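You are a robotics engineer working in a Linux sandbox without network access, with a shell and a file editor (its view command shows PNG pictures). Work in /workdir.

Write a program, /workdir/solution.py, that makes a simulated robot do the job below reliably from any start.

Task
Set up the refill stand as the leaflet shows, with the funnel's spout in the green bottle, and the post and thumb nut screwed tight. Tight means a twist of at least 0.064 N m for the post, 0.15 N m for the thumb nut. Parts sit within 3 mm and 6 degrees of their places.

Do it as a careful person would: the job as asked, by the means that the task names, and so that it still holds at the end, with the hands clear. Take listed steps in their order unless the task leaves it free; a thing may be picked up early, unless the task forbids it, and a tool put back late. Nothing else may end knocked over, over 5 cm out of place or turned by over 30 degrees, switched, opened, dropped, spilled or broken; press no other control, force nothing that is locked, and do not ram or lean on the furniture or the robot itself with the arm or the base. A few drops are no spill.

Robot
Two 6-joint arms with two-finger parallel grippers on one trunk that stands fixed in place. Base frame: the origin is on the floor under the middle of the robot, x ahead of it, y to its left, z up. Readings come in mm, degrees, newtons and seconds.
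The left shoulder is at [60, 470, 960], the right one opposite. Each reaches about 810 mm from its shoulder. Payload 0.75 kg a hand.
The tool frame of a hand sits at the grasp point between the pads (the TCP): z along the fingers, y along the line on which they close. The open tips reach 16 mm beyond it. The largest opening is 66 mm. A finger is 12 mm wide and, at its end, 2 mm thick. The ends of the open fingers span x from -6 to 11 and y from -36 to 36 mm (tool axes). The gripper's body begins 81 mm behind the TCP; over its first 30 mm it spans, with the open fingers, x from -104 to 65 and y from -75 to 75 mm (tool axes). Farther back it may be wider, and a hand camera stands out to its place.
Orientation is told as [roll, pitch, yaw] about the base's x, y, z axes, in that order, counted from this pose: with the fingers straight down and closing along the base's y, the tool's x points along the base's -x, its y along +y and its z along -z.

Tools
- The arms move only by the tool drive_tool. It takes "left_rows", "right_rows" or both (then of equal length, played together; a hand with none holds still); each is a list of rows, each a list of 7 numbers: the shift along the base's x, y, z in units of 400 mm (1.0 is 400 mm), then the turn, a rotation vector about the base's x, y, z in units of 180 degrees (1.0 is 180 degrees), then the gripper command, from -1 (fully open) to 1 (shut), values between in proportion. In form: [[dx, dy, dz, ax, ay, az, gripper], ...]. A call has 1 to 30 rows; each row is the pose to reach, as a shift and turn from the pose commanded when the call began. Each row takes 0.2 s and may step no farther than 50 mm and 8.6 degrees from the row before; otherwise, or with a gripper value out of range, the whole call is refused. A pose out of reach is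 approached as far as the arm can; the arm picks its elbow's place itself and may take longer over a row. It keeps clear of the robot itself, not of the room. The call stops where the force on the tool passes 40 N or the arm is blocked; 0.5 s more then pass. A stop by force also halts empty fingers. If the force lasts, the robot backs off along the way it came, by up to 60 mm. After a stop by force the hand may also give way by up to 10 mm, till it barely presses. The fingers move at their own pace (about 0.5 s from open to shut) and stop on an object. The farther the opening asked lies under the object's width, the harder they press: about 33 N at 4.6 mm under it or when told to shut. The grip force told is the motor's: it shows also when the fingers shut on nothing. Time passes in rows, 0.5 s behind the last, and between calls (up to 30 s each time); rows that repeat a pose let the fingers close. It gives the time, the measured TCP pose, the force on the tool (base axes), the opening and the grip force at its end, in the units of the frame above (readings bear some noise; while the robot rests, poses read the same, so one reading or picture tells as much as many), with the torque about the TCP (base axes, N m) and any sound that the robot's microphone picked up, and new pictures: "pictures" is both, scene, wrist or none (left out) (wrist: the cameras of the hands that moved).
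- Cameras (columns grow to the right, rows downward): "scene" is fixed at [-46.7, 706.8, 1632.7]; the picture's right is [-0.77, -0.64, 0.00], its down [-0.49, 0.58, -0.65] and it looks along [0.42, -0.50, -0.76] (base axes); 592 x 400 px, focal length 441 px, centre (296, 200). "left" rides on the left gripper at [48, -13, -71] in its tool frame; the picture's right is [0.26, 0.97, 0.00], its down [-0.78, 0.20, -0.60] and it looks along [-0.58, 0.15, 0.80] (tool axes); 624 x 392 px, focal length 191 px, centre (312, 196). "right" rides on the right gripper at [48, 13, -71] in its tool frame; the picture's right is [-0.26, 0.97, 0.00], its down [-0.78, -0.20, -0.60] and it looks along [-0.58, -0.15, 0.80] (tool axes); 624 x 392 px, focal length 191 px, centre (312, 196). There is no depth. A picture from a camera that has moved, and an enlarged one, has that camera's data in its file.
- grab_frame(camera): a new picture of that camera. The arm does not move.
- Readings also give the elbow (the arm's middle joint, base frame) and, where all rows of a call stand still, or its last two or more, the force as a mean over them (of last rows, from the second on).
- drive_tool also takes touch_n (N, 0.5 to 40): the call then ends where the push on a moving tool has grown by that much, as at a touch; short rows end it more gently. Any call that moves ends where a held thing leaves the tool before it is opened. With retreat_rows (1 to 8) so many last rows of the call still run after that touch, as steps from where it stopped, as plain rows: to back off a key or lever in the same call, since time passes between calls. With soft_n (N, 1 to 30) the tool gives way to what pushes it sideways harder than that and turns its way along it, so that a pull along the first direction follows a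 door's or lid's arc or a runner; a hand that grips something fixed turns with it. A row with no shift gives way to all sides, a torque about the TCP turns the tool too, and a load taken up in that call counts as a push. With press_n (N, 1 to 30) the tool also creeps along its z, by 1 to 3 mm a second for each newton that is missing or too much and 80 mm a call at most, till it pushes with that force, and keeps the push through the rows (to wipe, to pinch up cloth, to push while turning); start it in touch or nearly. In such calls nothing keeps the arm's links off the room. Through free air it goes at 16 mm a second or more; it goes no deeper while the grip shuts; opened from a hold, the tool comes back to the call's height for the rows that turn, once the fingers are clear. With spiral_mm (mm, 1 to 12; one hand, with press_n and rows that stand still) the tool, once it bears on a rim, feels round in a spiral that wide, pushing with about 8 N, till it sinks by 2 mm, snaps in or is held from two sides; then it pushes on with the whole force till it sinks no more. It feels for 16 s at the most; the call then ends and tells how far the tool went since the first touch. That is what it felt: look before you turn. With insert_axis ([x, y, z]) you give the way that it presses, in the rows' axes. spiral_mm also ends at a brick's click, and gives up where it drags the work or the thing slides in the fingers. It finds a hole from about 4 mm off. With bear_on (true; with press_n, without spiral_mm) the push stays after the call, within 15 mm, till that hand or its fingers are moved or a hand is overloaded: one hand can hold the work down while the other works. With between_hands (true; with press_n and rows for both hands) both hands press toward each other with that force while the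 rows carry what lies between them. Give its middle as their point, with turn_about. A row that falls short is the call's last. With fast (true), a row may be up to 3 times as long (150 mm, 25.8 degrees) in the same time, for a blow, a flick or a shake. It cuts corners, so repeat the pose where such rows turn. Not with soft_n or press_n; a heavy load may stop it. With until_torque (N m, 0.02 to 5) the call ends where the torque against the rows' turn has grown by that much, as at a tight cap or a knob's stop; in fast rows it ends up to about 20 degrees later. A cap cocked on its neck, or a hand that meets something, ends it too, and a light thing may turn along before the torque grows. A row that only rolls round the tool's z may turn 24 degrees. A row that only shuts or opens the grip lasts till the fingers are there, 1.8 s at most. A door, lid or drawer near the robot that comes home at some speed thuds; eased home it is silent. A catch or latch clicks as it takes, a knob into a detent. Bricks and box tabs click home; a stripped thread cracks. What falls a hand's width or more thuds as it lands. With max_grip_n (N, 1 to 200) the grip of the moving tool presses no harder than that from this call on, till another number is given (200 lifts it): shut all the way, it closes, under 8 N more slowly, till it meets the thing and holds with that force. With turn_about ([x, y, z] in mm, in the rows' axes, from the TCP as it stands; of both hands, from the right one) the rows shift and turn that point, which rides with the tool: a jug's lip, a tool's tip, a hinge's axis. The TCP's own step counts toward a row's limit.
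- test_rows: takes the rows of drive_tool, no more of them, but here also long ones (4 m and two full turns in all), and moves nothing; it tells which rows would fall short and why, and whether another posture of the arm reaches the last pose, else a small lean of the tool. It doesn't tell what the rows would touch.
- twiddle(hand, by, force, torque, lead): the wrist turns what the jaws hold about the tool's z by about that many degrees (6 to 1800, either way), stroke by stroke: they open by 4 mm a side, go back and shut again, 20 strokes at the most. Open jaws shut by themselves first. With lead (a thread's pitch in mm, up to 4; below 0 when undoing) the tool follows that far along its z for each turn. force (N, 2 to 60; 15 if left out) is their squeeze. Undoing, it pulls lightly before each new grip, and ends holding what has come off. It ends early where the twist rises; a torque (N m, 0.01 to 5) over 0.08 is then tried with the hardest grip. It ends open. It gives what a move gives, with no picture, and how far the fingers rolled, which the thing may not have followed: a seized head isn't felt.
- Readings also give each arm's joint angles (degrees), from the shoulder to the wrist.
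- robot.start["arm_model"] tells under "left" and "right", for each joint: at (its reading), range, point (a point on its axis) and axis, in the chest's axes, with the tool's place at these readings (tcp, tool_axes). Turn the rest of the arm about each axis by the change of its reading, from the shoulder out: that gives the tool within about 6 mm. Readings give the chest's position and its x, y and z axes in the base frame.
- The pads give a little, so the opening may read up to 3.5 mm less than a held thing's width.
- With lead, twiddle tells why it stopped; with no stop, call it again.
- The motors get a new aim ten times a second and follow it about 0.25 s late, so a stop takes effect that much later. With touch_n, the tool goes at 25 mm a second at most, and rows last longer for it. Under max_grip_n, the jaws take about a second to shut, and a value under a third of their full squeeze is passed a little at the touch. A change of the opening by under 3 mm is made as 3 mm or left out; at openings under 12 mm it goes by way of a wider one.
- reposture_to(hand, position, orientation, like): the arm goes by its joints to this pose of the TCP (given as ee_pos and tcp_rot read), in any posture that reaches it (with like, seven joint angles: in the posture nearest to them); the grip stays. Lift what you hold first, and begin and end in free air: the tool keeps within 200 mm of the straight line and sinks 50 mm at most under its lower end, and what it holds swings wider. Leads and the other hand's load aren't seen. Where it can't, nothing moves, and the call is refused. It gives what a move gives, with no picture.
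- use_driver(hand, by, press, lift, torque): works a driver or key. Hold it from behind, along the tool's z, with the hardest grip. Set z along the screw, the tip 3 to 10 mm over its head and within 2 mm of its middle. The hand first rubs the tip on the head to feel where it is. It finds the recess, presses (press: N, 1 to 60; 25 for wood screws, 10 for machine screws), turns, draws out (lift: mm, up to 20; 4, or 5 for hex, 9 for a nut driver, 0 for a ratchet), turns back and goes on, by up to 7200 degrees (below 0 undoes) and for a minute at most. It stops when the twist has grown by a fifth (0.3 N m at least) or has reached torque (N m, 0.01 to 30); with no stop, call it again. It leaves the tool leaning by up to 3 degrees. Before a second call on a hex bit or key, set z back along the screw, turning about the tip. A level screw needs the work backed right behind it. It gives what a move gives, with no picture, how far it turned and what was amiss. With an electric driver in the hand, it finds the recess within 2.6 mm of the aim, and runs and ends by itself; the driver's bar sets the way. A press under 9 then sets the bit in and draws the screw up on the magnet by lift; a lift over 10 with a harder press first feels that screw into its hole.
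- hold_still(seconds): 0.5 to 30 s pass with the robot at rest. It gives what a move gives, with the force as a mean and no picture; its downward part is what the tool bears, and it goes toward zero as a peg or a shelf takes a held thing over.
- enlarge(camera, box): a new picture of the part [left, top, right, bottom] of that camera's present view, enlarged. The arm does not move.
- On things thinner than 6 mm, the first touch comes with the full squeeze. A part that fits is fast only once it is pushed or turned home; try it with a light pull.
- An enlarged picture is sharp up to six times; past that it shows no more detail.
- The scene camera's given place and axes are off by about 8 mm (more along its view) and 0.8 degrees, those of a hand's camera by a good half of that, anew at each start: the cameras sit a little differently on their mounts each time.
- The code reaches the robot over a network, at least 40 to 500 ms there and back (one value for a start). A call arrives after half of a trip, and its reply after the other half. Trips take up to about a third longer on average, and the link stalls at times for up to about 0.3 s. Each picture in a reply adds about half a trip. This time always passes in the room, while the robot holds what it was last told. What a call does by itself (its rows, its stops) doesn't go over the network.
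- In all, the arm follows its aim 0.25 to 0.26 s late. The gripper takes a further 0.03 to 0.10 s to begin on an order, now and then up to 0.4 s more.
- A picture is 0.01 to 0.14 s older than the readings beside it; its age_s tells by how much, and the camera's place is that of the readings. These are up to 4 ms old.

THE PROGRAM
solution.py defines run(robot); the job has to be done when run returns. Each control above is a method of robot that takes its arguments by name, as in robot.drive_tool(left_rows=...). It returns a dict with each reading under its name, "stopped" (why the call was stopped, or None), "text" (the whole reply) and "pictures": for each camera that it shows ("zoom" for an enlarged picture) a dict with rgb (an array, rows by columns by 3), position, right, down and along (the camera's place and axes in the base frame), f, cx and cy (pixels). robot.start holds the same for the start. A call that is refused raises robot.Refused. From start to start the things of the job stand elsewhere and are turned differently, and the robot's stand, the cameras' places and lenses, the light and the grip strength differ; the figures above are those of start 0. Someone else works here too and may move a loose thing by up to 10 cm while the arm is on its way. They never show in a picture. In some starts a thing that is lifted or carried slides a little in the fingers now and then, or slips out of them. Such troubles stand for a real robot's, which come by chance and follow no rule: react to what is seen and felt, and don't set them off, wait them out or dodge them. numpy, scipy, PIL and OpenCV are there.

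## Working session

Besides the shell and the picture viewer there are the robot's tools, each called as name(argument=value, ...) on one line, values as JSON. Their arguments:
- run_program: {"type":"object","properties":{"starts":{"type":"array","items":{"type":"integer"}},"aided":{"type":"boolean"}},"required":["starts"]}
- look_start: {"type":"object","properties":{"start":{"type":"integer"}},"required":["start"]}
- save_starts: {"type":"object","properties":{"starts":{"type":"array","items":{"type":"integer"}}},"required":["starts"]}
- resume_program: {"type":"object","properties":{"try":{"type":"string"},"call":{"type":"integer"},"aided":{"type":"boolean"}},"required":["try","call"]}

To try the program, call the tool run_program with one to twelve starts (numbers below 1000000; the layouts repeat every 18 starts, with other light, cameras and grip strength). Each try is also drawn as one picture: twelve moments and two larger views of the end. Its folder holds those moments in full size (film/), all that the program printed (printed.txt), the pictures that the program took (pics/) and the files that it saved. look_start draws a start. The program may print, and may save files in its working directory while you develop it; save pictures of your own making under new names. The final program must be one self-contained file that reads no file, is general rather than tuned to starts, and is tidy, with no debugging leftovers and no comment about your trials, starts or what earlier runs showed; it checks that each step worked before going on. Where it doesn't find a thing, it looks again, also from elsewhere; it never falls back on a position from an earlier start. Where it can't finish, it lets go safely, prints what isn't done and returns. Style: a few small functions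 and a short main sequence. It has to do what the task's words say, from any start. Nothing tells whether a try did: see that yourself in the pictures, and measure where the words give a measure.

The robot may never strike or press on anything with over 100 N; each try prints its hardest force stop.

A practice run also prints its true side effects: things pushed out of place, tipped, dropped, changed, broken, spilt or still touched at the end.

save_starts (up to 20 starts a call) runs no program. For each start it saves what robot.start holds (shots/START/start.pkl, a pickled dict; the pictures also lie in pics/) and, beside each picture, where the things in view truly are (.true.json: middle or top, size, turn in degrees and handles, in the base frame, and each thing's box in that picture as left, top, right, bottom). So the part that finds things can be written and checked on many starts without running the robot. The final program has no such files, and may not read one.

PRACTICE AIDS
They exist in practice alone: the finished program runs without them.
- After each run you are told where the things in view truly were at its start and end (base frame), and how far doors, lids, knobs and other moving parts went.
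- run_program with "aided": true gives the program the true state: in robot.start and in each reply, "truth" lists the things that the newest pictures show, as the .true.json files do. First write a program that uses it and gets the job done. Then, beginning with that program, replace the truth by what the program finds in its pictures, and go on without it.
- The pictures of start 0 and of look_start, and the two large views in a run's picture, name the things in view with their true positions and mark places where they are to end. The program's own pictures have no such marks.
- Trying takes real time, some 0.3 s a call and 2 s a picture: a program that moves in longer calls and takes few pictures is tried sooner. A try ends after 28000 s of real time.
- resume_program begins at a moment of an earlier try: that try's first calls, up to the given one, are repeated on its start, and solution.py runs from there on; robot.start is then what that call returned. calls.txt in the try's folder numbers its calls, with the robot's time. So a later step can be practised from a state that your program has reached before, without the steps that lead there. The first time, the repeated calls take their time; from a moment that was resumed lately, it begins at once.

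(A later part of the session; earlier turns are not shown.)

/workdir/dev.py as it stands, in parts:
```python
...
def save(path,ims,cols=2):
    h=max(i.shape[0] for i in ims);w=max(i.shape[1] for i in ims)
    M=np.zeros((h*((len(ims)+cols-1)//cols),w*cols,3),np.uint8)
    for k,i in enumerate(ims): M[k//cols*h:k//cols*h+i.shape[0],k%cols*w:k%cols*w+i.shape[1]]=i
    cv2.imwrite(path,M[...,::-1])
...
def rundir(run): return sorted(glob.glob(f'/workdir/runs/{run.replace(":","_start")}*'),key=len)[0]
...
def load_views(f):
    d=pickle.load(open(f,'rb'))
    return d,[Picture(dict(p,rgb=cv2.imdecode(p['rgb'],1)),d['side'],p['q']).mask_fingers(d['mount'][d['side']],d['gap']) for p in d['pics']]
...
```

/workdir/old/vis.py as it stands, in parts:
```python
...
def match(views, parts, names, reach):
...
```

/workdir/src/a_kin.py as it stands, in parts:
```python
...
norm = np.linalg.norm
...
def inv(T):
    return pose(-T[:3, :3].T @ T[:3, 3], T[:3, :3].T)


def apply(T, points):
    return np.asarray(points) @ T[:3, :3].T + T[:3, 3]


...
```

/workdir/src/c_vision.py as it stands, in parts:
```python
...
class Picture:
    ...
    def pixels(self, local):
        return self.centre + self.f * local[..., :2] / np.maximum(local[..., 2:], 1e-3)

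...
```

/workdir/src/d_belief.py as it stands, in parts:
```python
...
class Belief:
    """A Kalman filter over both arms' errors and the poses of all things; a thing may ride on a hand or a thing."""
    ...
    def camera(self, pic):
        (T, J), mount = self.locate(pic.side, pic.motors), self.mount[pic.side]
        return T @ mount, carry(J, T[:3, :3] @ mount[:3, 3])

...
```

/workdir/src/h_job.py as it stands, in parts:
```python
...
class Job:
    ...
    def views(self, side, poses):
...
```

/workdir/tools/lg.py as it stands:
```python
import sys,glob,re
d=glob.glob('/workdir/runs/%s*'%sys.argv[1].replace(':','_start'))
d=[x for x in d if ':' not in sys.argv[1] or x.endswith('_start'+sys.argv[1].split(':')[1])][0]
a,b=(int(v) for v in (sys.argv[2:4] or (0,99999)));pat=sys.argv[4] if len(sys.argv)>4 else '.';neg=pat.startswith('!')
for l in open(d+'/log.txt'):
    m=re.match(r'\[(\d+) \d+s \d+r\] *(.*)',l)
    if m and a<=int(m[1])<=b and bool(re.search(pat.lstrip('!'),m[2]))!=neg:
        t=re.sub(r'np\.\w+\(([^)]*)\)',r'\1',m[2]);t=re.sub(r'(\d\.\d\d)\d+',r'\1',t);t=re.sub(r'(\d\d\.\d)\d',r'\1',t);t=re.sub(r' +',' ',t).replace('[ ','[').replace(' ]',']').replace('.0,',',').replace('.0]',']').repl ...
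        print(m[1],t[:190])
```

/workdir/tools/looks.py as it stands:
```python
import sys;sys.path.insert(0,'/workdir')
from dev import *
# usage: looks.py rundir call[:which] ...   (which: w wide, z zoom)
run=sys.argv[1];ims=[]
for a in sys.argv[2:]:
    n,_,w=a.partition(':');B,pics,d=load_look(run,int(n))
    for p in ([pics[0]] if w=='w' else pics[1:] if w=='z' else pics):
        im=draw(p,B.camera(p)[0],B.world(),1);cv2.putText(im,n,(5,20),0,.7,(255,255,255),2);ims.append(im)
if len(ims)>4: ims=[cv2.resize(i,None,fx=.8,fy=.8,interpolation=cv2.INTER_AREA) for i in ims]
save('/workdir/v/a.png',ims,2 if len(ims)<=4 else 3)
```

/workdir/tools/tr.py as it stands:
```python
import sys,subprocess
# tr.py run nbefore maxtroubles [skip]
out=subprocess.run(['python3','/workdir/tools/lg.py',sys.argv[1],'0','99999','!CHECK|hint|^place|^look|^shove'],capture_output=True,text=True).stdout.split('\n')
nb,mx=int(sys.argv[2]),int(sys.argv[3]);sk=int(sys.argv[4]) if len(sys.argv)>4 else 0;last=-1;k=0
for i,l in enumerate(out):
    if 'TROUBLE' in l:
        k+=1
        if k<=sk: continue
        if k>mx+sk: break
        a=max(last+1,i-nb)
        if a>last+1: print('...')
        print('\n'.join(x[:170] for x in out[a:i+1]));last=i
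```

```bash
cd /workdir && grep STOPPED runs/024_start43/log.txt | cut -c1-250 | head; cat > t.py <<'EOF'
from dev import *
import sys
for run in sys.argv[1:]:
  for f in sorted(glob.glob(rundir(run)+'/state*.pkl'))[:12]:
    st=pickle.load(open(f,'rb'))
    print(run,f[-8:-4],*[(s[0]+' '+str(a['droop'].round(1))) for s,a in st['arms'].items()])
EOF
python3 t.py 024:43 024:44; grep -n "commanded pose" -r runs/0[01]*/log.txt runs/0[01]*/printed.txt 2>/dev/null | cut -c1-260 | sort -u -k5 | head -8
```

```text
[130 215s 347r] STOPPED drive_tool stopped in row 4 (right hand): the arm was blocked (hand on something outside); the commanded pose is now the measured one
[183 285s 416r] STOPPED drive_tool stopped in row 4 (left hand): the arm was blocked (hand on something outside); the commanded pose is now the measured one
024:43 0080 l [-0.1 -0.4  0.4  0.4  0.2 -0.7] r [ 0.   0.2  0.8 -0.5 -0.4  0. ]
024:43 0212 l [-7.6  0.3 -1.1 -0.1  0.4 -1.4] r [20.8 -8.4  6.7  3.8  2.9 16.6]
024:43 0220 l [-14.5 -10.7  10.   -2.7   2.2  -9. ] r [ 9.5 -6.3 11.6 -2.3 -9.4  4.5]
024:43 0287 l [-21.1 -10.3   8.2  -3.5   3.4 -15.8] r [  8.5   4.2 -15.5   1.3  12.3   5. ]
024:43 0348 l [-21.1 -10.3   8.2  -3.5   3.4 -15.8] r [  8.5   3.5 -14.6   1.1   6.1   5.3]
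024:43 0445 l [-21.1 -10.3   8.2  -3.5   3.4 -15.8] r [ 10.    3.7 -15.8  -1.2  13.6   7.8]
024:43 0549 l [-21.1 -10.3   8.2  -3.5   3.4 -15.8] r [ 8.2 -2.2 -5.5  1.8  2.8  8.8]
024:43 0571 l [-9.6  0.3  1.6  2.5 -8.5 -4.2] r [21.9 -5.  -4.2 -1.  12.2 20.3]
024:43 0593 l [-9.9 -0.4  3.3  3.8 -9.  -5.7] r [24.2 -6.  -3.9 -2.8 13.4 21.7]
024:43 0616 l [-10.   -0.5   3.6   3.5  -9.1  -5.4] r [23.8 -5.9 -3.9 -2.7 13.4 21.5]
024:43 0639 l [-9.9 -0.5  3.4  3.9 -8.8 -6.2] r [24.  -5.8 -3.9 -2.9 13.5 21.7]
024:43 0662 l [-10.   -0.4   3.4   3.6  -9.1  -5.8] r [23.9 -6.1 -3.8 -2.9 13.3 21.5]
024:44 0040 l [-0.6  0.5  1.6  0.9 -1.6 -0.3] r [-0.3 -0.3 -0.2  0.6 -0.1 -0.3]
024:44 0041 l [-0.6  0.5  1.6  0.9 -1.6 -0.3] r [-0.3 -0.3 -0.2  0.6 -0.1 -0.3]
024:44 0085 l [-0.6  0.5  1.6  0.9 -1.6 -0.3] r [-0.4 -1.1  0.5  1.  -1.3 -0.7]
024:44 0171 l [-0.6  0.5  1.6  0.9 -1.6 -0.3] r [ 0.  -1.5  1.5 -0.5 -2.8  0.7]
024:44 0230 l [-0.6  0.5  1.6  0.9 -1.6 -0.3] r [ 0.3 -0.2 -0.1 -0.8 -0.9  1.2]
024:44 0269 l [ 0.5 -0.6  0.6 -3.8 -2.2  4.3] r [ 0.1 -0.5  1.5  0.2 -2.1  0.4]
024:44 0336 l [-0.6  0.3  1.7  0.9 -1.6 -0.6] r [ 0.2 -0.6 -0.  -0.9 -1.1  0.8]
024:44 0388 l [-0.6  0.3  1.7  0.9 -1.6 -0.6] r [-0.3 -0.6  0.3  0.7 -1.3  0.1]
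024:44 0431 l [-0.6  0.3  1.7  0.9 -1.6 -0.6] r [-0.4 -1.1  1.   0.8 -1.8 -0.1]
024:44 0618 l [-0.8  0.3  2.5  0.9 -2.2 -0.3] r [-0.1 -1.5  0.4  0.2 -0.6  1.2]
024:44 0670 l [-0.3  0.9 -1.6 -1.3  0.7 -0.4] r [-1.  -0.2  0.1  0.  -0.3  0.5]
024:44 0711 l [-0.3  0.3  2.6  0.4 -2.1  0.2] r [-0.2 -1.4  0.7 -0.4 -0.7  1.5]
runs/004_start1/printed.txt:3:STOP stopped in row 2 (right hand): the force on the tool changed by as much as was asked; the commanded pose now lies on the row's line, as far along as the tool got
runs/018_start3/log.txt:14:[102 154s 47r] STOPPED drive_tool stopped in row 10 (right hand): the torque grew by the amount asked; the commanded pose is now the measured one
runs/016_start3/log.txt:11:[106 152s 111r] STOPPED drive_tool stopped in row 11 (right hand): the torque grew by the amount asked; the commanded pose is now the measured one
runs/018_start3/log.txt:194:[410 544s 475r] STOPPED drive_tool stopped in row 12 (right hand): the torque grew by the amount asked; the commanded pose is now the measured one
```

```bash
cd /workdir && python3 tools/lg.py 024:67 93 420 'look|again|find|TROUB|review|pushed|seen|foot err' | cut -c1-130 | head -52
```

```text
96 look right {funnelB:.77 foot:.63 strainer:.76 funnel:.60}
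100 look right {funnelB:.84 foot:.42 strainer:.77 funnel:.75}
100 again foot 0.12
100 TROUBLE the foot is not where it was foot
115 review foot {funnelB:.80 postB:.85 foot:.73 cup:.78 strainer:.60 funnel:.65 lid:.72 post:.69 sleeve:.85 ringarm:.76 thumbnut:.
115 foot err [-1.67 -4.17 0.14] tilt 0.5/0 yaw -112.8/-112.0 [401, -137, 765] @ 115
120 look right {funnelB:.81 foot:.83 strainer:.76}
125 look right {funnelB:.84 foot:.78 strainer:.74}
136 pushed 0 24 27.1 [412.7 -154.2 750] -120.8
139 look right {funnelB:.79 foot:.53 strainer:.75 funnel:.76}
139 again foot 0.85
139 seen [418.5 -150.0 750] -121.3
143 look right {postB:.86 foot:.74}
147 look right {postB:.86 foot:.40}
147 again foot 0.80
161 pushed 9 36 35.5 [399.1 -129.2 749.8] -131.8
164 look right {postB:.37 post:.13}
164 seen [399.1 -129.2 749.8] -131.8
168 look right {funnelB:.84 postB:.77 foot:.79}
173 look right {funnelB:.71 postB:.85 foot:.68}
183 pushed 0 50 58.6 [416.0 -164.5 748.9] -149.5
186 look right {funnelB:.86 postB:.75 foot:.07 strainer:.69 lid:.71}
186 again foot 0.08
186 TROUBLE the foot is not where it was foot
201 review foot {funnelB:.80 postB:.85 foot:.17 cup:.79 bottle:.82 strainer:.55 funnel:.63 lid:.70 post:.59 sleeve:.80 ringarm:.72
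201 find foot [0.7 0.68 0.59 0.58] 0.65
201 foot err [-2.46 -1.64 -0.62] tilt 0.2/0 yaw -134.2/-134.0 [404, -130, 765] @ 201
206 look right {funnelB:.79 foot:.78}
210 look right {funnelB:.86 foot:.78}
220 pushed 0 65 66.3 [420.9 -169.3 748.8] -154.5
223 look right {funnelB:.86 cup:.81 strainer:.71 foot:.09}
223 again foot 0.18
223 TROUBLE the foot is not where it was foot
238 review foot {funnelB:.80 postB:.85 cup:.82 bottle:.80 strainer:.58 funnel:.63 lid:.71 post:.63 sleeve:.81 ringarm:.71 thumbnut
238 find foot [0.76 0.73 0.6 0.59] 0.65
238 foot err [-1.68 -2.16 -0.71] tilt 0.3/0 yaw -137.6/-137.0 [409, -134, 765] @ 238
243 look right {funnelB:.82 postB:.84 lid:.66 sleeve:.64 ringarm:.74 foot:.69}
248 look right {funnelB:.71 postB:.81 strainer:.75 lid:.55 sleeve:.83 foot:.68}
258 pushed 0 65 66.1 [424.1 -175.5 749.4] -158.1
261 look right {funnelB:.59 postB:.83 bottle:.73 strainer:.74 funnel:.60 lid:.48 foot:.07}
261 again foot 0.13
261 TROUBLE the foot is not where it was foot
276 review foot {funnelB:.80 postB:.85 cup:.82 bottle:.81 strainer:.60 funnel:.65 lid:.70 post:.61 sleeve:.82 ringarm:.74 thumbnut
276 find foot [0.72 0.67 0.67 0.57] 0.68
276 foot err [-1.95 -2.53 -0.71] tilt 0.3/0 yaw -141.4/-141.0 [414, -138, 765] @ 276
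281 look right {funnelB:.86 postB:.85 foot:.78}
286 look right {funnelB:.85 foot:.80}
295 pushed 0 50 47.7 [422.0 -170.6 749.4] -155.8
298 look right {funnelB:.85 postB:.84 strainer:.68 lid:.71 foot:.14}
298 again foot 0.19
298 TROUBLE the foot is not where it was foot
313 review foot {funnelB:.81 postB:.84 cup:.79 bottle:.78 strainer:.57 funnel:.66 lid:.72 post:.61 sleeve:.82 ringarm:.73 thumbnut
```

```bash
cd /workdir && python3 tools/lg.py 024:67 173 186 'shove' | cut -c1-130; python3 tools/lg.py 024:67 248 260 'shove' | cut -c1-130; python3 tools/lg.py 024:67 45 62 'shove' | cut -c1-130;python3 tools/lg.py 024:53 120 140 'shove' | cut -c1-130; python3 tools/looks.py 024:67 173:w 186:w 248:w 261:w
```

```text
176 shove 4.86 0 5.09 [0.14 0.18 -1.08 -0.01 -0.05 0.44] [0, 1.3, -1.2]
177 shove 5.06 1.28 5.08 [0.1 0.12 -0.86 0.08 0.06 0.75] [0, 4.6, 0.9]
178 shove 5.84 3.74 5.08 [0.2 0.22 0.03 -0. 0.03 1.05] [-8.1, 0.2, -2.4]
179 shove 11.3 6.04 5.08 [2.06 2.25 4.18 -0.08 -0.41 0.86] [-7.5, 4, 2.5]
180 shove 16.4 7.17 5.14 [5.63 6.2 7.56 0.7 -0.9 0.47] [-5.9, 5.6, 0.7]
181 shove 67.6 8.13 5.22 [6.64 7.3 9.58 0.21 -1.64 -3.44] [0.1, 1.1, 1]
250 shove 5.44 0 5.17 [-0.2 -0.17 -0.73 0.17 0.01 0.1] [-3.5, -2, 3.6]
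251 shove 5.94 1.14 5.16 [-0.66 -0.6 -0.03 -0.1 0.13 0.81] [-3.8, 1.4, -1.2]
252 shove 7.43 3.51 5.15 [0.34 0.29 1.88 0.12 0.21 0.93] [-6.1, -0.3, 0.5]
253 shove 10.8 5.64 5.18 [2.23 1.97 4.73 0.2 -0.1 0.84] [-9.9, 0, 0.8]
254 shove 19.4 7.28 5.22 [5.48 4.9 7.37 0.47 -0.63 0.35] [-6.8, 1.3, 0.9]
255 shove 66.7 7.56 5.29 [9.07 8.17 8.16 0.15 -1.42 -3.36] [-1.7, -0.2, 4.4]
256 shove 75.1 0.50 5.37 [9.37 8.44 7.98 1.08 -0.97 -0.65] [3.6, 4.3, 5.7]
52 shove 7.87 0 1.36 [0.52 -1.54 -0.74 0.02 -0.54 0.13] [10.7, 5.8, -1.7]
53 shove 15.0 1.56 1.38 [0.98 -2.8 1.65 0.09 -0.55 -0.38] [10.5, 4.8, -0.5]
54 shove 22.4 3.57 1.39 [1.41 -3.97 3.56 0.27 -0.46 -0.68] [12.6, 5, 0.7]
55 shove 29.7 5.46 1.40 [1.67 -4.71 4.73 0.07 -0.49 -0.45] [12.2, 4.8, 2.3]
56 shove 37.9 7.37 1.42 [2.04 -5.74 5.43 0.15 -0.52 -0.57] [14.2, 5, 2.9]
57 shove 46.7 8.69 1.43 [2.34 -6.59 6.12 0.12 -0.24 -0.8] [13.1, 3.7, 4.2]
58 shove 55.9 9.50 1.45 [2.45 -6.89 6.59 -0.1 -0.17 -0.98] [14.8, 3.7, 4.4]
59 shove 66.5 10.0 1.46 [2.49 -6.99 7.15 -0.22 -0.3 -0.85] [14.8, 1.8, 5.2]
60 shove 75.1 9.67 1.48 [2.99 -8.44 7.24 0.05 -0.21 -1.62] [14.8, 3.5, 5.1]
128 shove 10.0 0 3.25 [1.31 -0.14 0.91 -0.18 -0.14 -0.27] [-4.5, -5.3, 1.9]
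129 shove 12.8 -0.02 3.25 [2.54 -0.27 1.17 -0.99 0.37 -0.28] [-10.4, -11.4, 6.9]
130 shove 17.8 2.19 3.25 [4.52 -0.48 1.8 -0.25 -0.03 -0.2] [-8.3, -11.5, 7.4]
131 shove 22.1 3.73 3.27 [6.28 -0.67 3.48 -0.4 -0.19 -0.53] [-6.9, -13.1, 7]
132 shove 26.8 5.48 3.28 [7.29 -0.78 5.69 -0.08 -0.38 -0.35] [-7.3, -14.8, 6.3]
133 shove 34.5 7.10 3.28 [8.19 -0.87 7.4 0.25 -0.88 -0.13] [-5.9, -16.6, 6.9]
134 shove 41.2 7.81 3.28 [10.8 -1.16 7.7 0.39 -1.02 -0.33] [-6.2, -15.6, 7.4]
135 shove 79.8 8.82 3.30 [-21.6 2.34 7.34 2.37 -0.97 3.37] [-3.6, -3.5, 0.9]
```

View /workdir/v/a.png

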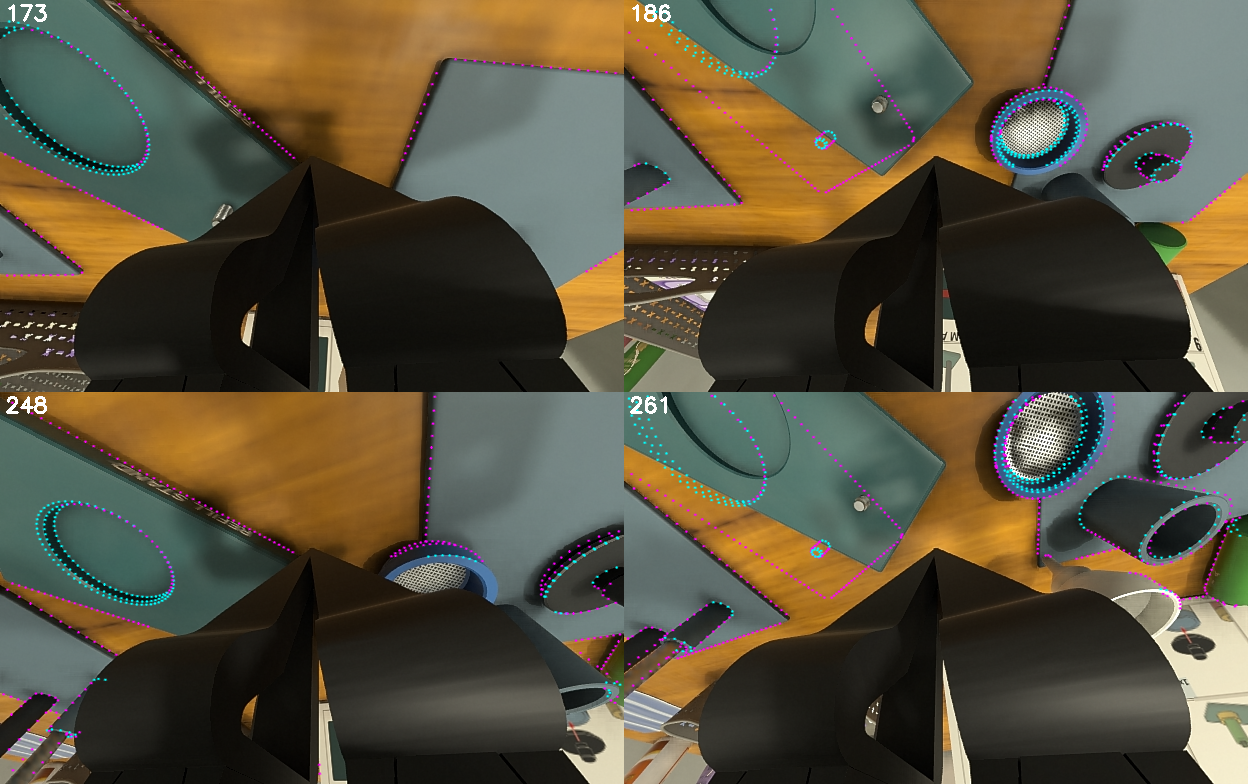

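```bash
cd /workdir && python3 tools/lg.py 024:53 500 582 '!CHECK|hint|aside|^place|foot err' | sed -E 's/(funnelB|postB|strainer|funnel|lid|cup|bottle):[.0-9]+ ?//g' | cut -c1-130 | tail -32;  python3 tools/lg.py 024:45 455 560 '!CHECK|hint|aside|^place|foot err' | sed -E 's/(funnelB|postB|strainer|funnel|lid|cup|bottle):[.0-9]+ ?//g' | cut -c1-130 | head -42
```

```text
514 look left {sleeve:.79 foot:.84}
522 lined up 0.88 [-0.78 -0.34 22.4] 0.20
523 down [0.61 -1.12 9.34] [0.5, -1.3, 1.5]
524 down [0.5 -1.24 -1.76] [0.1, 0.9, 4.6]
527 look left {post:.36 foot:.82}
527 seen [0.63 -1.12 -1.48] 0.70
533 look left {sleeve:.85 ringarm:.65 post:.73 foot:.80}
533 sits bottle [0.66 -1.14 -0.81] 0.68 140.5
533 bottle err [-1.33 0.14 -1.15] tilt 0.2/0 yaw -31.2/-138.0 [422, 7, 810] @ 533
534 STEP mount ring arm
534 sits ring arm [-261.1 -107.5 -125.9] 7.89 -77.5
534 plan ring arm (6.82, 'right') 0.00 28 None
540 look right {ringarm:.78 foot:.83}
544 look right {ringarm:.78}
551 look right {ringarm:.78}
551 in hand [2.68 0.1 30] [0. -0. -1.] 26.6
555 look right {sleeve:.83 ringarm:.75 post:.65 foot:.84}
559 look right {sleeve:.82 ringarm:.79 post:.71 foot:.80}
566 lined up 0.26 [-0.24 -0.07 50.7] 0.62
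567 down [-0.4 0.59 34.8] [1.5, 1.8, 1.6]
568 down [-1.21 1.07 19.7] [1.4, 0.1, 1.8]
569 down [-1.43 1.61 4.61] [0.3, 1.6, 1.6]
570 down [-0.2 1.4 1.53] [-2.7, -2.6, 15.9]
571 down [0.22 1.57 1.38] [-0.9, -1.4, 13.8]
574 look right {sleeve:.83 ringarm:.74 post:.81 foot:.83}
574 seen [-1.44 1.25 1.61] 0.87
580 look right {sleeve:.84 ringarm:.78 post:.80 foot:.82}
580 sits ring arm [-2.1 1.25 2.57] 1.12 -0.03
580 ring arm err [-1.97 -0.45 1.43] tilt 1.4/2 yaw 47.5/48.0 [401, -19, 898] @ 580
581 STEP mount thumb nut
581 sits thumb nut [238.8 280.6 -166.5] 113.0 159.6
581 TROUBLE no hand can bring the thumb nut to its place thumb nut
458 look right {foot:.82 post:.72 sleeve:.82 ringarm:.77 }
458 sits ring arm [-0.68 -1.02 1.17] 1.54 -0.55
458 ring arm err [-2.33 -1.35 0.44] tilt 1.0/2 yaw 45.4/45.0 [375, -8, 898] @ 458
459 STEP mount thumb nut
459 sits thumb nut [-190.0 -135.4 -168.7] 16.4 -30.1
459 plan thumb nut (16.5, 'right') 20.0 28 None
463 look right {thumbnut:.77}
468 look right {thumbnut:.79}
476 look right {thumbnut:.82}
476 in hand [-2.84 -0.47 16.3] [0.46 0.04 -0.89] 27.4
480 look right {foot:.77 post:.68 ringarm:.77 thumbnut:.81 }
484 look right {foot:.77 ringarm:.77 thumbnut:.82 }
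491 lined up 0.48 [0.46 -0.13 14.1] 2.06
492 down [2.81 -0.73 9.05] [-0.6, -0.3, 7.5]
493 down [3.36 0.93 2.67] [-0.1, -1.4, 11.1]
494 down [3.91 1.04 1.39] [0.5, -0.6, 11.8]
495 down [4.09 1.01 1.3] [0.1, 1.6, 10.2]
498 look right {foot:.80 post:.15 ringarm:.78 thumbnut:.69 }
498 seen [2.87 0.09 7.36] 2.92
502 look right {foot:.81 post:.24 ringarm:.77 thumbnut:.67 }
510 lined up 0.65 [0.59 0.14 10.9] 2.07
511 down [0.4 -2.67 0.9] [2.6, 2.8, 14.6]
512 down [0.88 -2.49 0.73] [0.4, -2.1, 19.2]
515 look right {foot:.75 post:.07 ringarm:.58 thumbnut:.26 }
515 again thumb nut 0.78
515 seen [-1.02 -0.58 7.53] 28.5
519 look right {foot:.82 sleeve:.71 ringarm:.17 thumbnut:.83 }
527 lined up 2.08 [0.73 -1.92 9.96] 3.44
528 down [1.73 -1.82 2.67] [2.8, -6, 6.7]
529 down [2.06 -1.65 2.57] [2.3, -6.1, 9.9]
532 look right {foot:.82 sleeve:.77 ringarm:.22 thumbnut:.79 }
532 seen [-0.31 -1.67 1.16] 3.06
538 look right {foot:.52 sleeve:.75 ringarm:.17 thumbnut:.82 }
538 sits thumb nut [-3.09 -3.17 1.27] 1.41 -125.5
538 thumb nut err [-1.28 -1.17 0.09] tilt 1.2/0 yaw -78.7/31.0 [342, -43, 928] @ 538
539 STEP screw thumb nut
544 look right {foot:.18 post:.76 sleeve:.52 ringarm:.28 thumbnut:.37 }
544 again thumb nut 0.78
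549 look right {foot:.18 sleeve:.55 ringarm:.28 thumbnut:.79 }
554 steady 3.88
559 look left {foot:.24 sleeve:.51 ringarm:.24 }
559 again ring arm 0.33
```

```bash
cd /workdir && python3 tools/lg.py 024:53 0 88 'thumb nut|review' | cut -c1-170; python3 tools/lg.py 024:53 582 941 '!CHECK|hint|aside|^place|foot err|look' | sed -E 's/(funnelB|postB|strainer|funnel|lid|cup|bottle):[.0-9]+ ?//g' | cut -c1-130 | head -34; ls runs/024_start53/views*; cat t25.py
```

```text
38 find thumb nut [0.36 0.36 0.32 0.29] 0.50
47 review post {funnelB:.81 postB:.82 foot:.81 strainer:.64 funnel:.65 lid:.71 post:.61 sleeve:.83 ringarm:.77}
56 review thumb nut {postB:.81 foot:.76 strainer:.59 sleeve:.79 ringarm:.76 post:.58}
56 find thumb nut [0.39 0.35 0.33 0.33] 0.50
71 review thumb nut {funnelB:.76 postB:.81 foot:.74 cup:.75 strainer:.54 funnel:.70 lid:.64 sleeve:.79 ringarm:.74 post:.59}
71 find thumb nut [0.38 0.37 0.37 0.37] 0.50
87 review thumb nut {funnelB:.80 postB:.79 foot:.74 cup:.73 bottle:.73 strainer:.74 funnel:.81 lid:.73 ringarm:.71 post:.73}
87 find thumb nut [0.53 0.5 0.49 0.49] 0.77
87 thumb nut err [-184.8 510.3 -8.33] tilt 105.8/24 yaw -123.6/-86.0 [512, -189, 762] @ 87
597 review thumb nut {thumbnut:.19 foot:.37}
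597 find foot [0.18 0.17 0.17 0.17] 0.50
597 find strainer [0.22 0.16 0.16 0.14] 0.50
597 find funnel [0.38 0.36 0.36 0.34] 0.50
597 find thumb nut [0.41 0.39 0.36 0.35] 0.50
597 thumb nut err [-287.0 347.5 -1.04] tilt 101.0/24 yaw -173.6/-86.0 [512, -189, 762] @ 597
597 STEP mount thumb nut
597 sits thumb nut [51.1 254.3 -158.5] 100.6 139.2
597 plan thumb nut (21, 'left') 75.0 28 None
602 again thumb nut 0.39
602 TROUBLE the thumb nut is not where it was thumb nut
617 review thumb nut {sleeve:.32 foot:.51 thumbnut:.37}
617 find thumb nut [0.4 0.39 0.39 0.38] 0.50
632 review thumb nut {sleeve:.82 ringarm:.73 post:.61 foot:.84}
632 find thumb nut [0.6 0.59 0.56 0.54] 0.56
632 thumb nut err [-139.7 135.3 155.4] tilt 7.1/24 yaw 47.5/-86.0 [512, -189, 762] @ 632
632 STEP mount thumb nut
632 sits thumb nut [-0.63 0.39 -9.45] 6.76 -0.02
632 plan thumb nut (5.53, 'right') 0.00 28 None
638 again thumb nut 0.64
643 again thumb nut 0.63
652 again thumb nut 0.56
652 in hand [4.51 0.88 23] [-0.08 -0.02 -1.] 26.8
656 again thumb nut 0.52
660 again thumb nut 0.51
663 lined up 0.55 [0.27 0.46 13.7] 2.06
664 down [0.76 1.38 8.32] [-1.5, 0.4, 15.4]
665 down [-0.65 1.14 -1.88] [-1.6, 0.2, 12.5]
668 again thumb nut 0.51
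668 seen [-0.9 1.57 -2.5] 6.00
674 sits thumb nut [-0.26 1.69 -3.25] 4.85 -61.0
674 thumb nut err [-141.5 138.5 161.6] tilt 5.0/24 yaw -13.4/-86.0 [512, -189, 762] @ 674
675 STEP screw thumb nut
679 again thumb nut 0.80
runs/024_start53/views0019.pkl
runs/024_start53/views0038.pkl
runs/024_start53/views0047.pkl
runs/024_start53/views0056.pkl
runs/024_start53/views0071.pkl
runs/024_start53/views0087.pkl
runs/024_start53/views0155.pkl
runs/024_start53/views0445.pkl
runs/024_start53/views0597.pkl
runs/024_start53/views0617.pkl
runs/024_start53/views0632.pkl
runs/024_start53/views0706.pkl
runs/024_start53/views0742.pkl
runs/024_start53/views0778.pkl
runs/024_start53/views0812.pkl
runs/024_start53/views0847.pkl
runs/024_start53/views0880.pkl
runs/024_start53/views0915.pkl
from dev import *
run=sys.argv[1];fs=sorted(glob.glob(rundir(run)+'/views*.pkl'));st=pickle.load(open(sorted(glob.glob(rundir(run)+'/state*.pkl'))[0],'rb'))
B=Belief();B.__dict__.update(st['belief']);ims=[]
for f in fs:
    if int(f[-8:-4])>st['call']: break
    d,pics=load_views(f)
    if d['side']==sys.argv[2]:
        for p in pics: ims.append(draw(p,B.camera(p)[0],B.world(),1))
save('v/a.png',ims[:6],2)
```

```bash
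cd /workdir && cat > t26.py <<'EOF'
from dev import *
# t26.py run x y z radius viewcalls... : crops round a true place in saved views
run=sys.argv[1];P=np.array([float(v) for v in sys.argv[2:5]]);rad=float(sys.argv[5]);ims=[]
for n in sys.argv[6:]:
    d,pics=load_views(rundir(run)+'/views%04d.pkl'%int(n))
    st=[f for f in sorted(glob.glob(rundir(run)+'/state*.pkl')) if int(f[-8:-4])>=int(n)][0]
    B=Belief();B.__dict__.update(pickle.load(open(st,'rb'))['belief'])
    for p in pics:
        l=apply(inv(B.camera(p)[0]),P);uv=p.pixels(l);h=p.f*rad/l[2];sc=120/h
        M=np.array([[sc,0,120-sc*uv[0]],[0,sc,120-sc*uv[1]]]);im=cv2.warpAffine(p.rgb,M,(240,240),flags=cv2.INTER_CUBIC);cv2.putText(im,n,(5,20),0,.6,(255,255,255),1);ims.append(im)
save('v/a.png',ims,5)
EOF
python3 t26.py 024:53 512 -189 762 70 38 56 71
```

```text
(no output)
```

View /workdir/v/a.png

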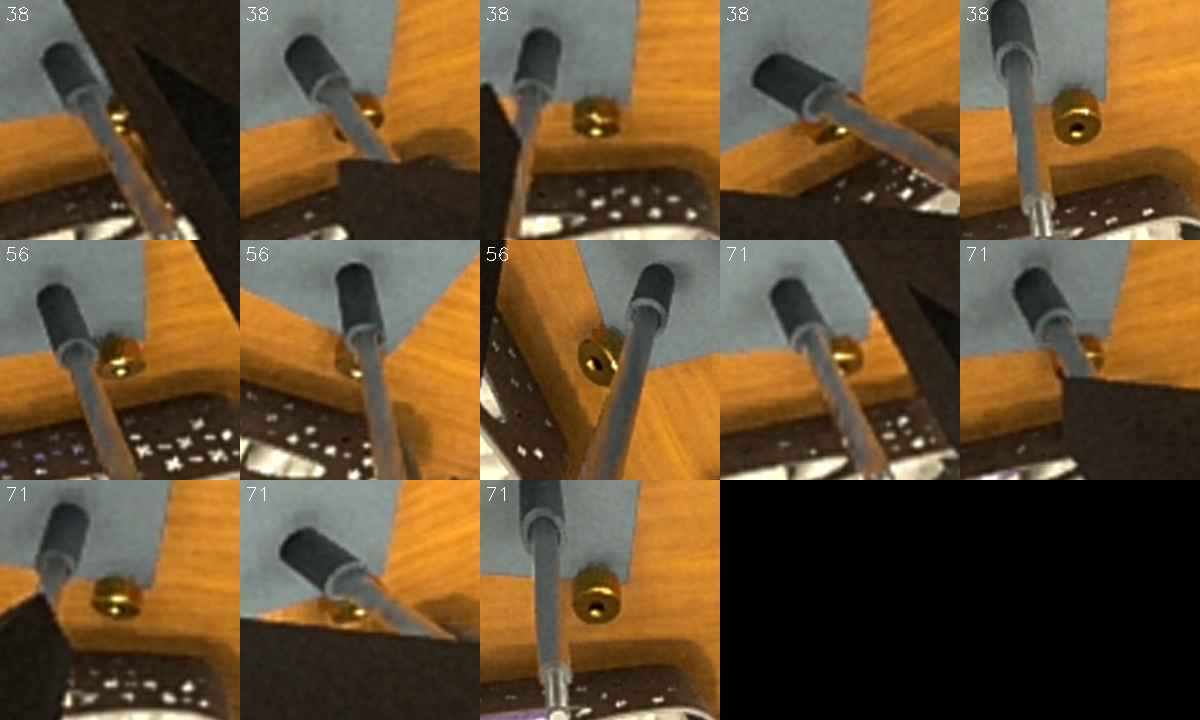

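```bash
cd /workdir && F='s/(funnelB|postB|strainer|funnel|lid|cup|bottle):[.0-9]+ ?//g'; python3 tools/lg.py 024:50 300 900 'TROUB|regrip|stroke|twist|sits (post|sle)|post err|seen \[-?[0-9]\.|STEP' | sed -E "$F" | cut -c1-120 | head -64
```

```text
323 STEP mount post
323 sits post [20.3 179.7 -13.1] 0.46 80.4
360 seen [-0.08 0.18 -0.29] 0.46
366 sits post [0.29 0.6 -1.09] 0.38 -96.9
366 post err [2.1 4.93 -1.05] tilt 0.1/0 yaw 88.9/87.0 [408, -118, 853] @ 366
367 STEP screw post
386 regrip 1.91 [-0.31 -0.09 4.16]
388 TROUBLE the post is not gripped post
403 post err [2.45 4.73 0.36] tilt 5.5/6 yaw -164.6/94.0 [402, -113, 853] @ 403
403 STEP mount post
403 sits post [0.22 -0.06 1.32] 5.65 9.86
403 post err [2.45 4.73 0.36] tilt 5.5/6 yaw -164.6/94.0 [402, -113, 853] @ 403
404 STEP screw post
427 regrip 1.22 [0.26 -1.06 -7.46]
429 TROUBLE the post is not gripped post
444 post err [2.94 4.67 0.27] tilt 0.4/0 yaw 173.1/72.0 [425, -129, 853] @ 444
444 STEP mount post
444 sits post [0.56 1.9 1.26] 0.44 -10.2
444 post err [2.94 4.67 0.27] tilt 0.4/0 yaw 173.1/72.0 [425, -129, 853] @ 444
445 STEP screw post
468 regrip 1.72 [-0.32 -0.01 4.54]
471 stroke False 152.4 [-0.41 -1.02 -0.] [0.07, 0.24, -0.04]
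480 regrip 0.55 [-0.3 -0.05 4.38]
500 twist [0.02 -0.02 0. 0.01 -0.01 0. -0.01 0.05 0.06]
505 TROUBLE the post is not tight None
520 post err [2.77 5.19 -1.46] tilt 0.3/0 yaw -178.1/42.0 [426, -131, 852] @ 520
520 STEP screw post
543 regrip 1.60 [-0.62 -0.09 3.17]
546 stroke True 153.0 [-0.34 -0.15 -0.] [-0.11, -0.51, 0.05]
553 regrip 0.58 [-0.65 -0.07 2.24]
556 stroke False -141.1 [-2.33 -6.44 -0.] [0.32, -0.11, -0.04]
565 regrip 0.62 [-0.51 -0.08 2.07]
585 twist [0.02 0.01 0.02 -0.01 0.03 -0.01 -0.01 -0.02 -0.01]
590 TROUBLE the post is not tight None
605 post err [3.49 5.18 -0.54] tilt 0.0/0 yaw 176.7/-10.0 [425, -143, 850] @ 605
605 STEP screw post
629 regrip 0.55 [-0.53 -0.01 1.53]
632 stroke True 152.9 [-0.51 0.02 -0.] [-0.02, -0.41, 0.05]
640 regrip 0.32 [-0.57 0.01 0.73]
643 stroke False -140.7 [-1.66 -2.03 -0.] [0.41, -0.19, -0.08]
652 regrip 1.02 [-0.5 0. 0.51]
662 twist [0.09 0.12 0.09 0.14]
667 sits post [-0.46 -0.08 0.06] 0.31 -0.00
667 post err [2.58 5.59 -0.71] tilt 0.1/0 yaw 176.0/-10.0 [425, -145, 849] @ 667
668 STEP mount sleeve
668 sits sleeve [6.97 255.1 -9.65] 0.22 -172.4
750 seen [-4.49 0.37 85.3] 4.72
776 sits sleeve [-2.56 0.04 -16.2] 2.16 83.1
776 TROUBLE the sleeve does not sit right sleeve
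791 STEP mount sleeve
791 sits sleeve [-1.03 -0.31 -17.8] 1.23 72.9
845 seen [-1.25 0.23 0.44] 0.52
851 sits sleeve [-1.18 0.13 0.25] 0.20 -174.3
852 STEP mount cup
893 seen [-0.64 0.45 0.93] 0.31
900 STEP mount bottle
```

```bash
cd /workdir && python3 tools/lg.py 024:50 367 390  | cut -c1-120; python3 tools/lg.py 024:50 300 322 'STOP|awk|foot err' | cut -c1-120;  grep -c STOPPED runs/024_start50/log.txt; cat > t.py <<'EOF'
from dev import *
import sys
for run in sys.argv[1:]:
  for f in sorted(glob.glob(rundir(run)+'/state*.pkl'))[:7]:
    st=pickle.load(open(f,'rb'))
    print(run,f[-8:-4],*[(s[0]+' '+str(a['droop'].round(1))) for s,a in st['arms'].items()])
EOF
python3 t.py 024:50;  F='s/(funnelB|postB|strainer|funnel|lid|cup|bottle):[.0-9]+ ?//g'; python3 tools/lg.py 024:51 480 900 'TROUB|regrip|stroke|twist|sits thu|nut err|STEP|ring miss' | sed -E "$F" | cut -c1-120 | head -50
```

```text
367 CHECKPOINT mount post 367
367 STEP screw post
371 look right {funnelB:.80 postB:.80 foot:.83 cup:.83 strainer:.70 post:.77}
376 look right {funnelB:.86 postB:.80 foot:.84 cup:.84 post:.76}
382 look right {funnelB:.78 postB:.80 foot:.81 cup:.81 strainer:.70 lid:.63 post:.80 sleeve:.82 ringarm:.78 thumbnut:.72
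386 regrip 1.91 [-0.31 -0.09 4.16]
388 TROUBLE the post is not gripped post
389 CHECKPOINT trouble 389
322 awkward 0.00
322 foot err [1.76 3.8 -0.11] tilt 0.2/0 yaw -174.0/-174.0 [358, -122, 765] @ 322
1
024:50 0048 l [-0.7  0.5  0.8  0.8 -1.  -0.5] r [ 0.3 -0.3  0.1 -0.8 -0.5  0.5]
024:50 0323 l [-1.3  0.2  0.9  1.2 -1.  -1.7] r [-8.7  4.2 -9.2  3.3  5.3 -4.5]
024:50 0367 l [-1.3  0.2  0.9  1.2 -1.  -1.7] r [-10.3   0.9  -2.2   4.7  -0.2  -6.2]
024:50 0389 l [-1.3  0.2  0.9  1.2 -1.  -1.7] r [-8.8 -3.8  5.2  0.9 -8.4 -2.7]
024:50 0404 l [-1.3  0.2  0.9  1.2 -1.  -1.7] r [-7.1  0.7 -0.6 -5.2 -5.1 -1.9]
024:50 0430 l [-1.3  0.2  0.9  1.2 -1.  -1.7] r [-8.  -2.6  4.2  1.6 -8.6 -3.5]
024:50 0445 l [-1.3  0.2  0.9  1.2 -1.  -1.7] r [-7.   1.5 -1.7 -5.4 -4.6 -1.6]
510 sits thumb nut [-0.31 -0.62 1.65] 0.98 75.2
510 thumb nut err [-2.21 -3.27 1.05] tilt 0.8/0 yaw 117.5/73.0 [319, -43, 928] @ 510
511 STEP screw thumb nut
540 ring miss -0.07
547 regrip 1.20 [-0.28 -0.59 8.77]
550 stroke True 145.8 [0.16 0.01 -0.] [-0.19, -0.33, 0.08]
555 ring miss -4.34
564 regrip 0.25 [-0.28 -0.56 7.83]
567 stroke True 146.0 [-2.41 -0.65 0.] [-0.14, -0.33, 0.03]
572 ring miss -0.69
578 regrip 0.14 [-0.27 -0.54 6.61]
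581 stroke True 145.7 [-3.04 -0.74 0.] [-0.19, -0.36, 0.08]
586 ring miss -1.01
594 regrip 0.45 [-0.23 -0.57 5.42]
597 stroke True 145.8 [-4.3 -1.02 0.] [-0.15, -0.42, 0.06]
602 ring miss -0.57
609 regrip 0.56 [-0.24 -0.55 4.71]
612 stroke False -15.1 [-4.2 -1.04 0.] [0.04, 0.14, 0.02]
617 ring miss -0.46
624 regrip 0.41 [-0.24 -0.57 4.15]
644 twist [0.13 0.11 0.07 0.02 0.11 0.13 0.09 0.04 0.11]
651 ring miss -0.69
655 TROUBLE the thumb nut is not tight None
669 thumb nut err [-2.31 -3.49 0.55] tilt 0.2/0 yaw 44.8/116.0 [315, -44, 924] @ 669
669 STEP screw thumb nut
700 ring miss 0.06
707 regrip 1.31 [0.04 -0.4 4.21]
710 stroke True 149.1 [0.13 0.02 -0.] [0.16, -0.24, -0.01]
715 ring miss -0.03
721 regrip 0.52 [0.04 -0.4 3.03]
724 stroke True 148.9 [0.02 -0.06 -0.] [0.16, -0.31, 0.05]
729 ring miss -0.42
734 regrip 0.26 [0.04 -0.4 2.01]
737 stroke False -82.4 [-0.02 -0.14 -0.] [0.53, -0.48, -0.1]
742 ring miss -0.55
747 regrip 0.35 [0.02 -0.39 1.53]
767 twist [0.05 0.06 0.02 0.04 0.07 0.06 0.02 0.04 0.08]
774 ring miss -0.64
778 TROUBLE the thumb nut is not tight None
792 thumb nut err [-2.47 -2.28 0.83] tilt 0.0/0 yaw 44.9/95.0 [315, -45, 921] @ 792
792 STEP screw thumb nut
827 ring miss -1.19
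837 regrip 1.17 [-0.05 -0.36 1.7]
840 stroke False -101.4 [0.24 -0.03 0.] [0.32, -0.11, -0.16]
845 ring miss -0.58
852 regrip 0.74 [-0.05 -0.38 1.46]
858 twist [0.2 0.26]
865 ring miss -0.44
869 sits thumb nut [-0.06 -0.37 1.45] 0.49 0.02
869 thumb nut err [-3.02 -3.15 0.89] tilt 0.6/0 yaw 44.8/44.0 [315, -44, 921] @ 869
```

```bash
cd /workdir
cat > t27.py <<'EOF'
import sys,glob,re,collections
import numpy as np
rows=collections.defaultdict(list)
for d in sorted(glob.glob('runs/%s_*'%sys.argv[1])):
    if d.endswith(('t43','t50')) and sys.argv[1]=='024': continue
    step=None;cur=None
    for l in open(d+'/log.txt'):
        m=re.match(r'\[(\d+) \d+s \d+r\] *(.*)',l)
        if not m: continue
        t=m[2];v=[float(x) for x in re.findall(r'-?\d+\.\d*',t)]
        if t.startswith('STEP'): step=t[5:];cur=None
        if t.startswith('place '): cur=dict(run=d[-2:],call=m[1],tries=0,first=None,f=0);rows[step].append(cur)
        if cur is None: continue
        if t.startswith('lined up'):
            cur['tries']+=1
            if cur['tries']==1: cur['l']=v[1:3]
        if t.startswith('down'):
            if cur['first'] is None: cur['first']=v[:2]
            cur['f']=max(cur['f'],np.linalg.norm(v[3:6]))
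for s,r in rows.items():
    print(s,' '.join('%s:%d(%.1f,%dN)'%(c['run'],c['tries'],np.hypot(*np.subtract(c['first'],c['l'])),c['f']) for c in r if c['first']))
EOF
python3 t27.py 024
```

```text
mount post 38:2(8.9,14N) 40:1(2.2,5N) 42:1(1.6,12N) 44:1(1.7,11N) 45:1(1.6,10N) 46:1(2.8,8N) 47:1(1.7,11N) 51:1(1.2,8N) 53:1(3.8,10N)
mount sleeve 38:1(2.5,15N) 40:4(0.3,17N) 42:2(1.1,16N) 44:1(0.2,14N) 45:1(0.6,16N) 46:1(5.0,21N) 47:2(1.4,16N) 51:2(3.4,16N) 53:1(4.9,21N)
mount cup 38:2(1.9,21N) 40:1(1.4,30N) 40:2(3.0,8N) 42:1(1.4,14N) 44:1(1.3,12N) 45:2(2.1,15N) 46:2(4.6,15N) 47:1(3.3,22N) 51:1(0.2,10N) 53:1(2.5,18N)
mount bottle 38:1(1.6,8N) 40:1(2.2,10N) 42:1(4.0,5N) 44:1(1.0,12N) 45:1(1.0,12N) 46:1(1.1,7N) 47:1(0.9,2N) 51:1(0.7,8N) 53:1(1.6,4N)
mount ring arm 38:1(0.3,11N) 40:3(1.3,26N) 42:1(1.2,18N) 44:1(1.3,14N) 45:1(0.4,15N) 46:1(1.1,11N) 47:1(3.8,15N) 51:1(0.2,15N) 53:1(0.7,16N)
position foot 38:1(0.2,15N)
mount thumb nut 40:1(1.0,15N) 42:2(1.1,13N) 44:1(0.2,11N) 45:3(2.4,19N) 46:1(0.1,13N) 47:1(1.2,11N) 51:2(2.7,15N) 53:1(1.0,15N)
mount funnel 44:1(0.9,3N) 46:1(4.3,11N) 47:2(0.3,13N) 51:4(1.6,17N)
mount strainer 44:1(1.3,15N) 46:1(0.2,11N) 47:1(0.5,15N) 51:1(1.5,12N)
mount lid 44:1(1.6,7N) 46:1(0.8,9N) 47:1(0.0,9N) 51:1(3.0,9N)
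```

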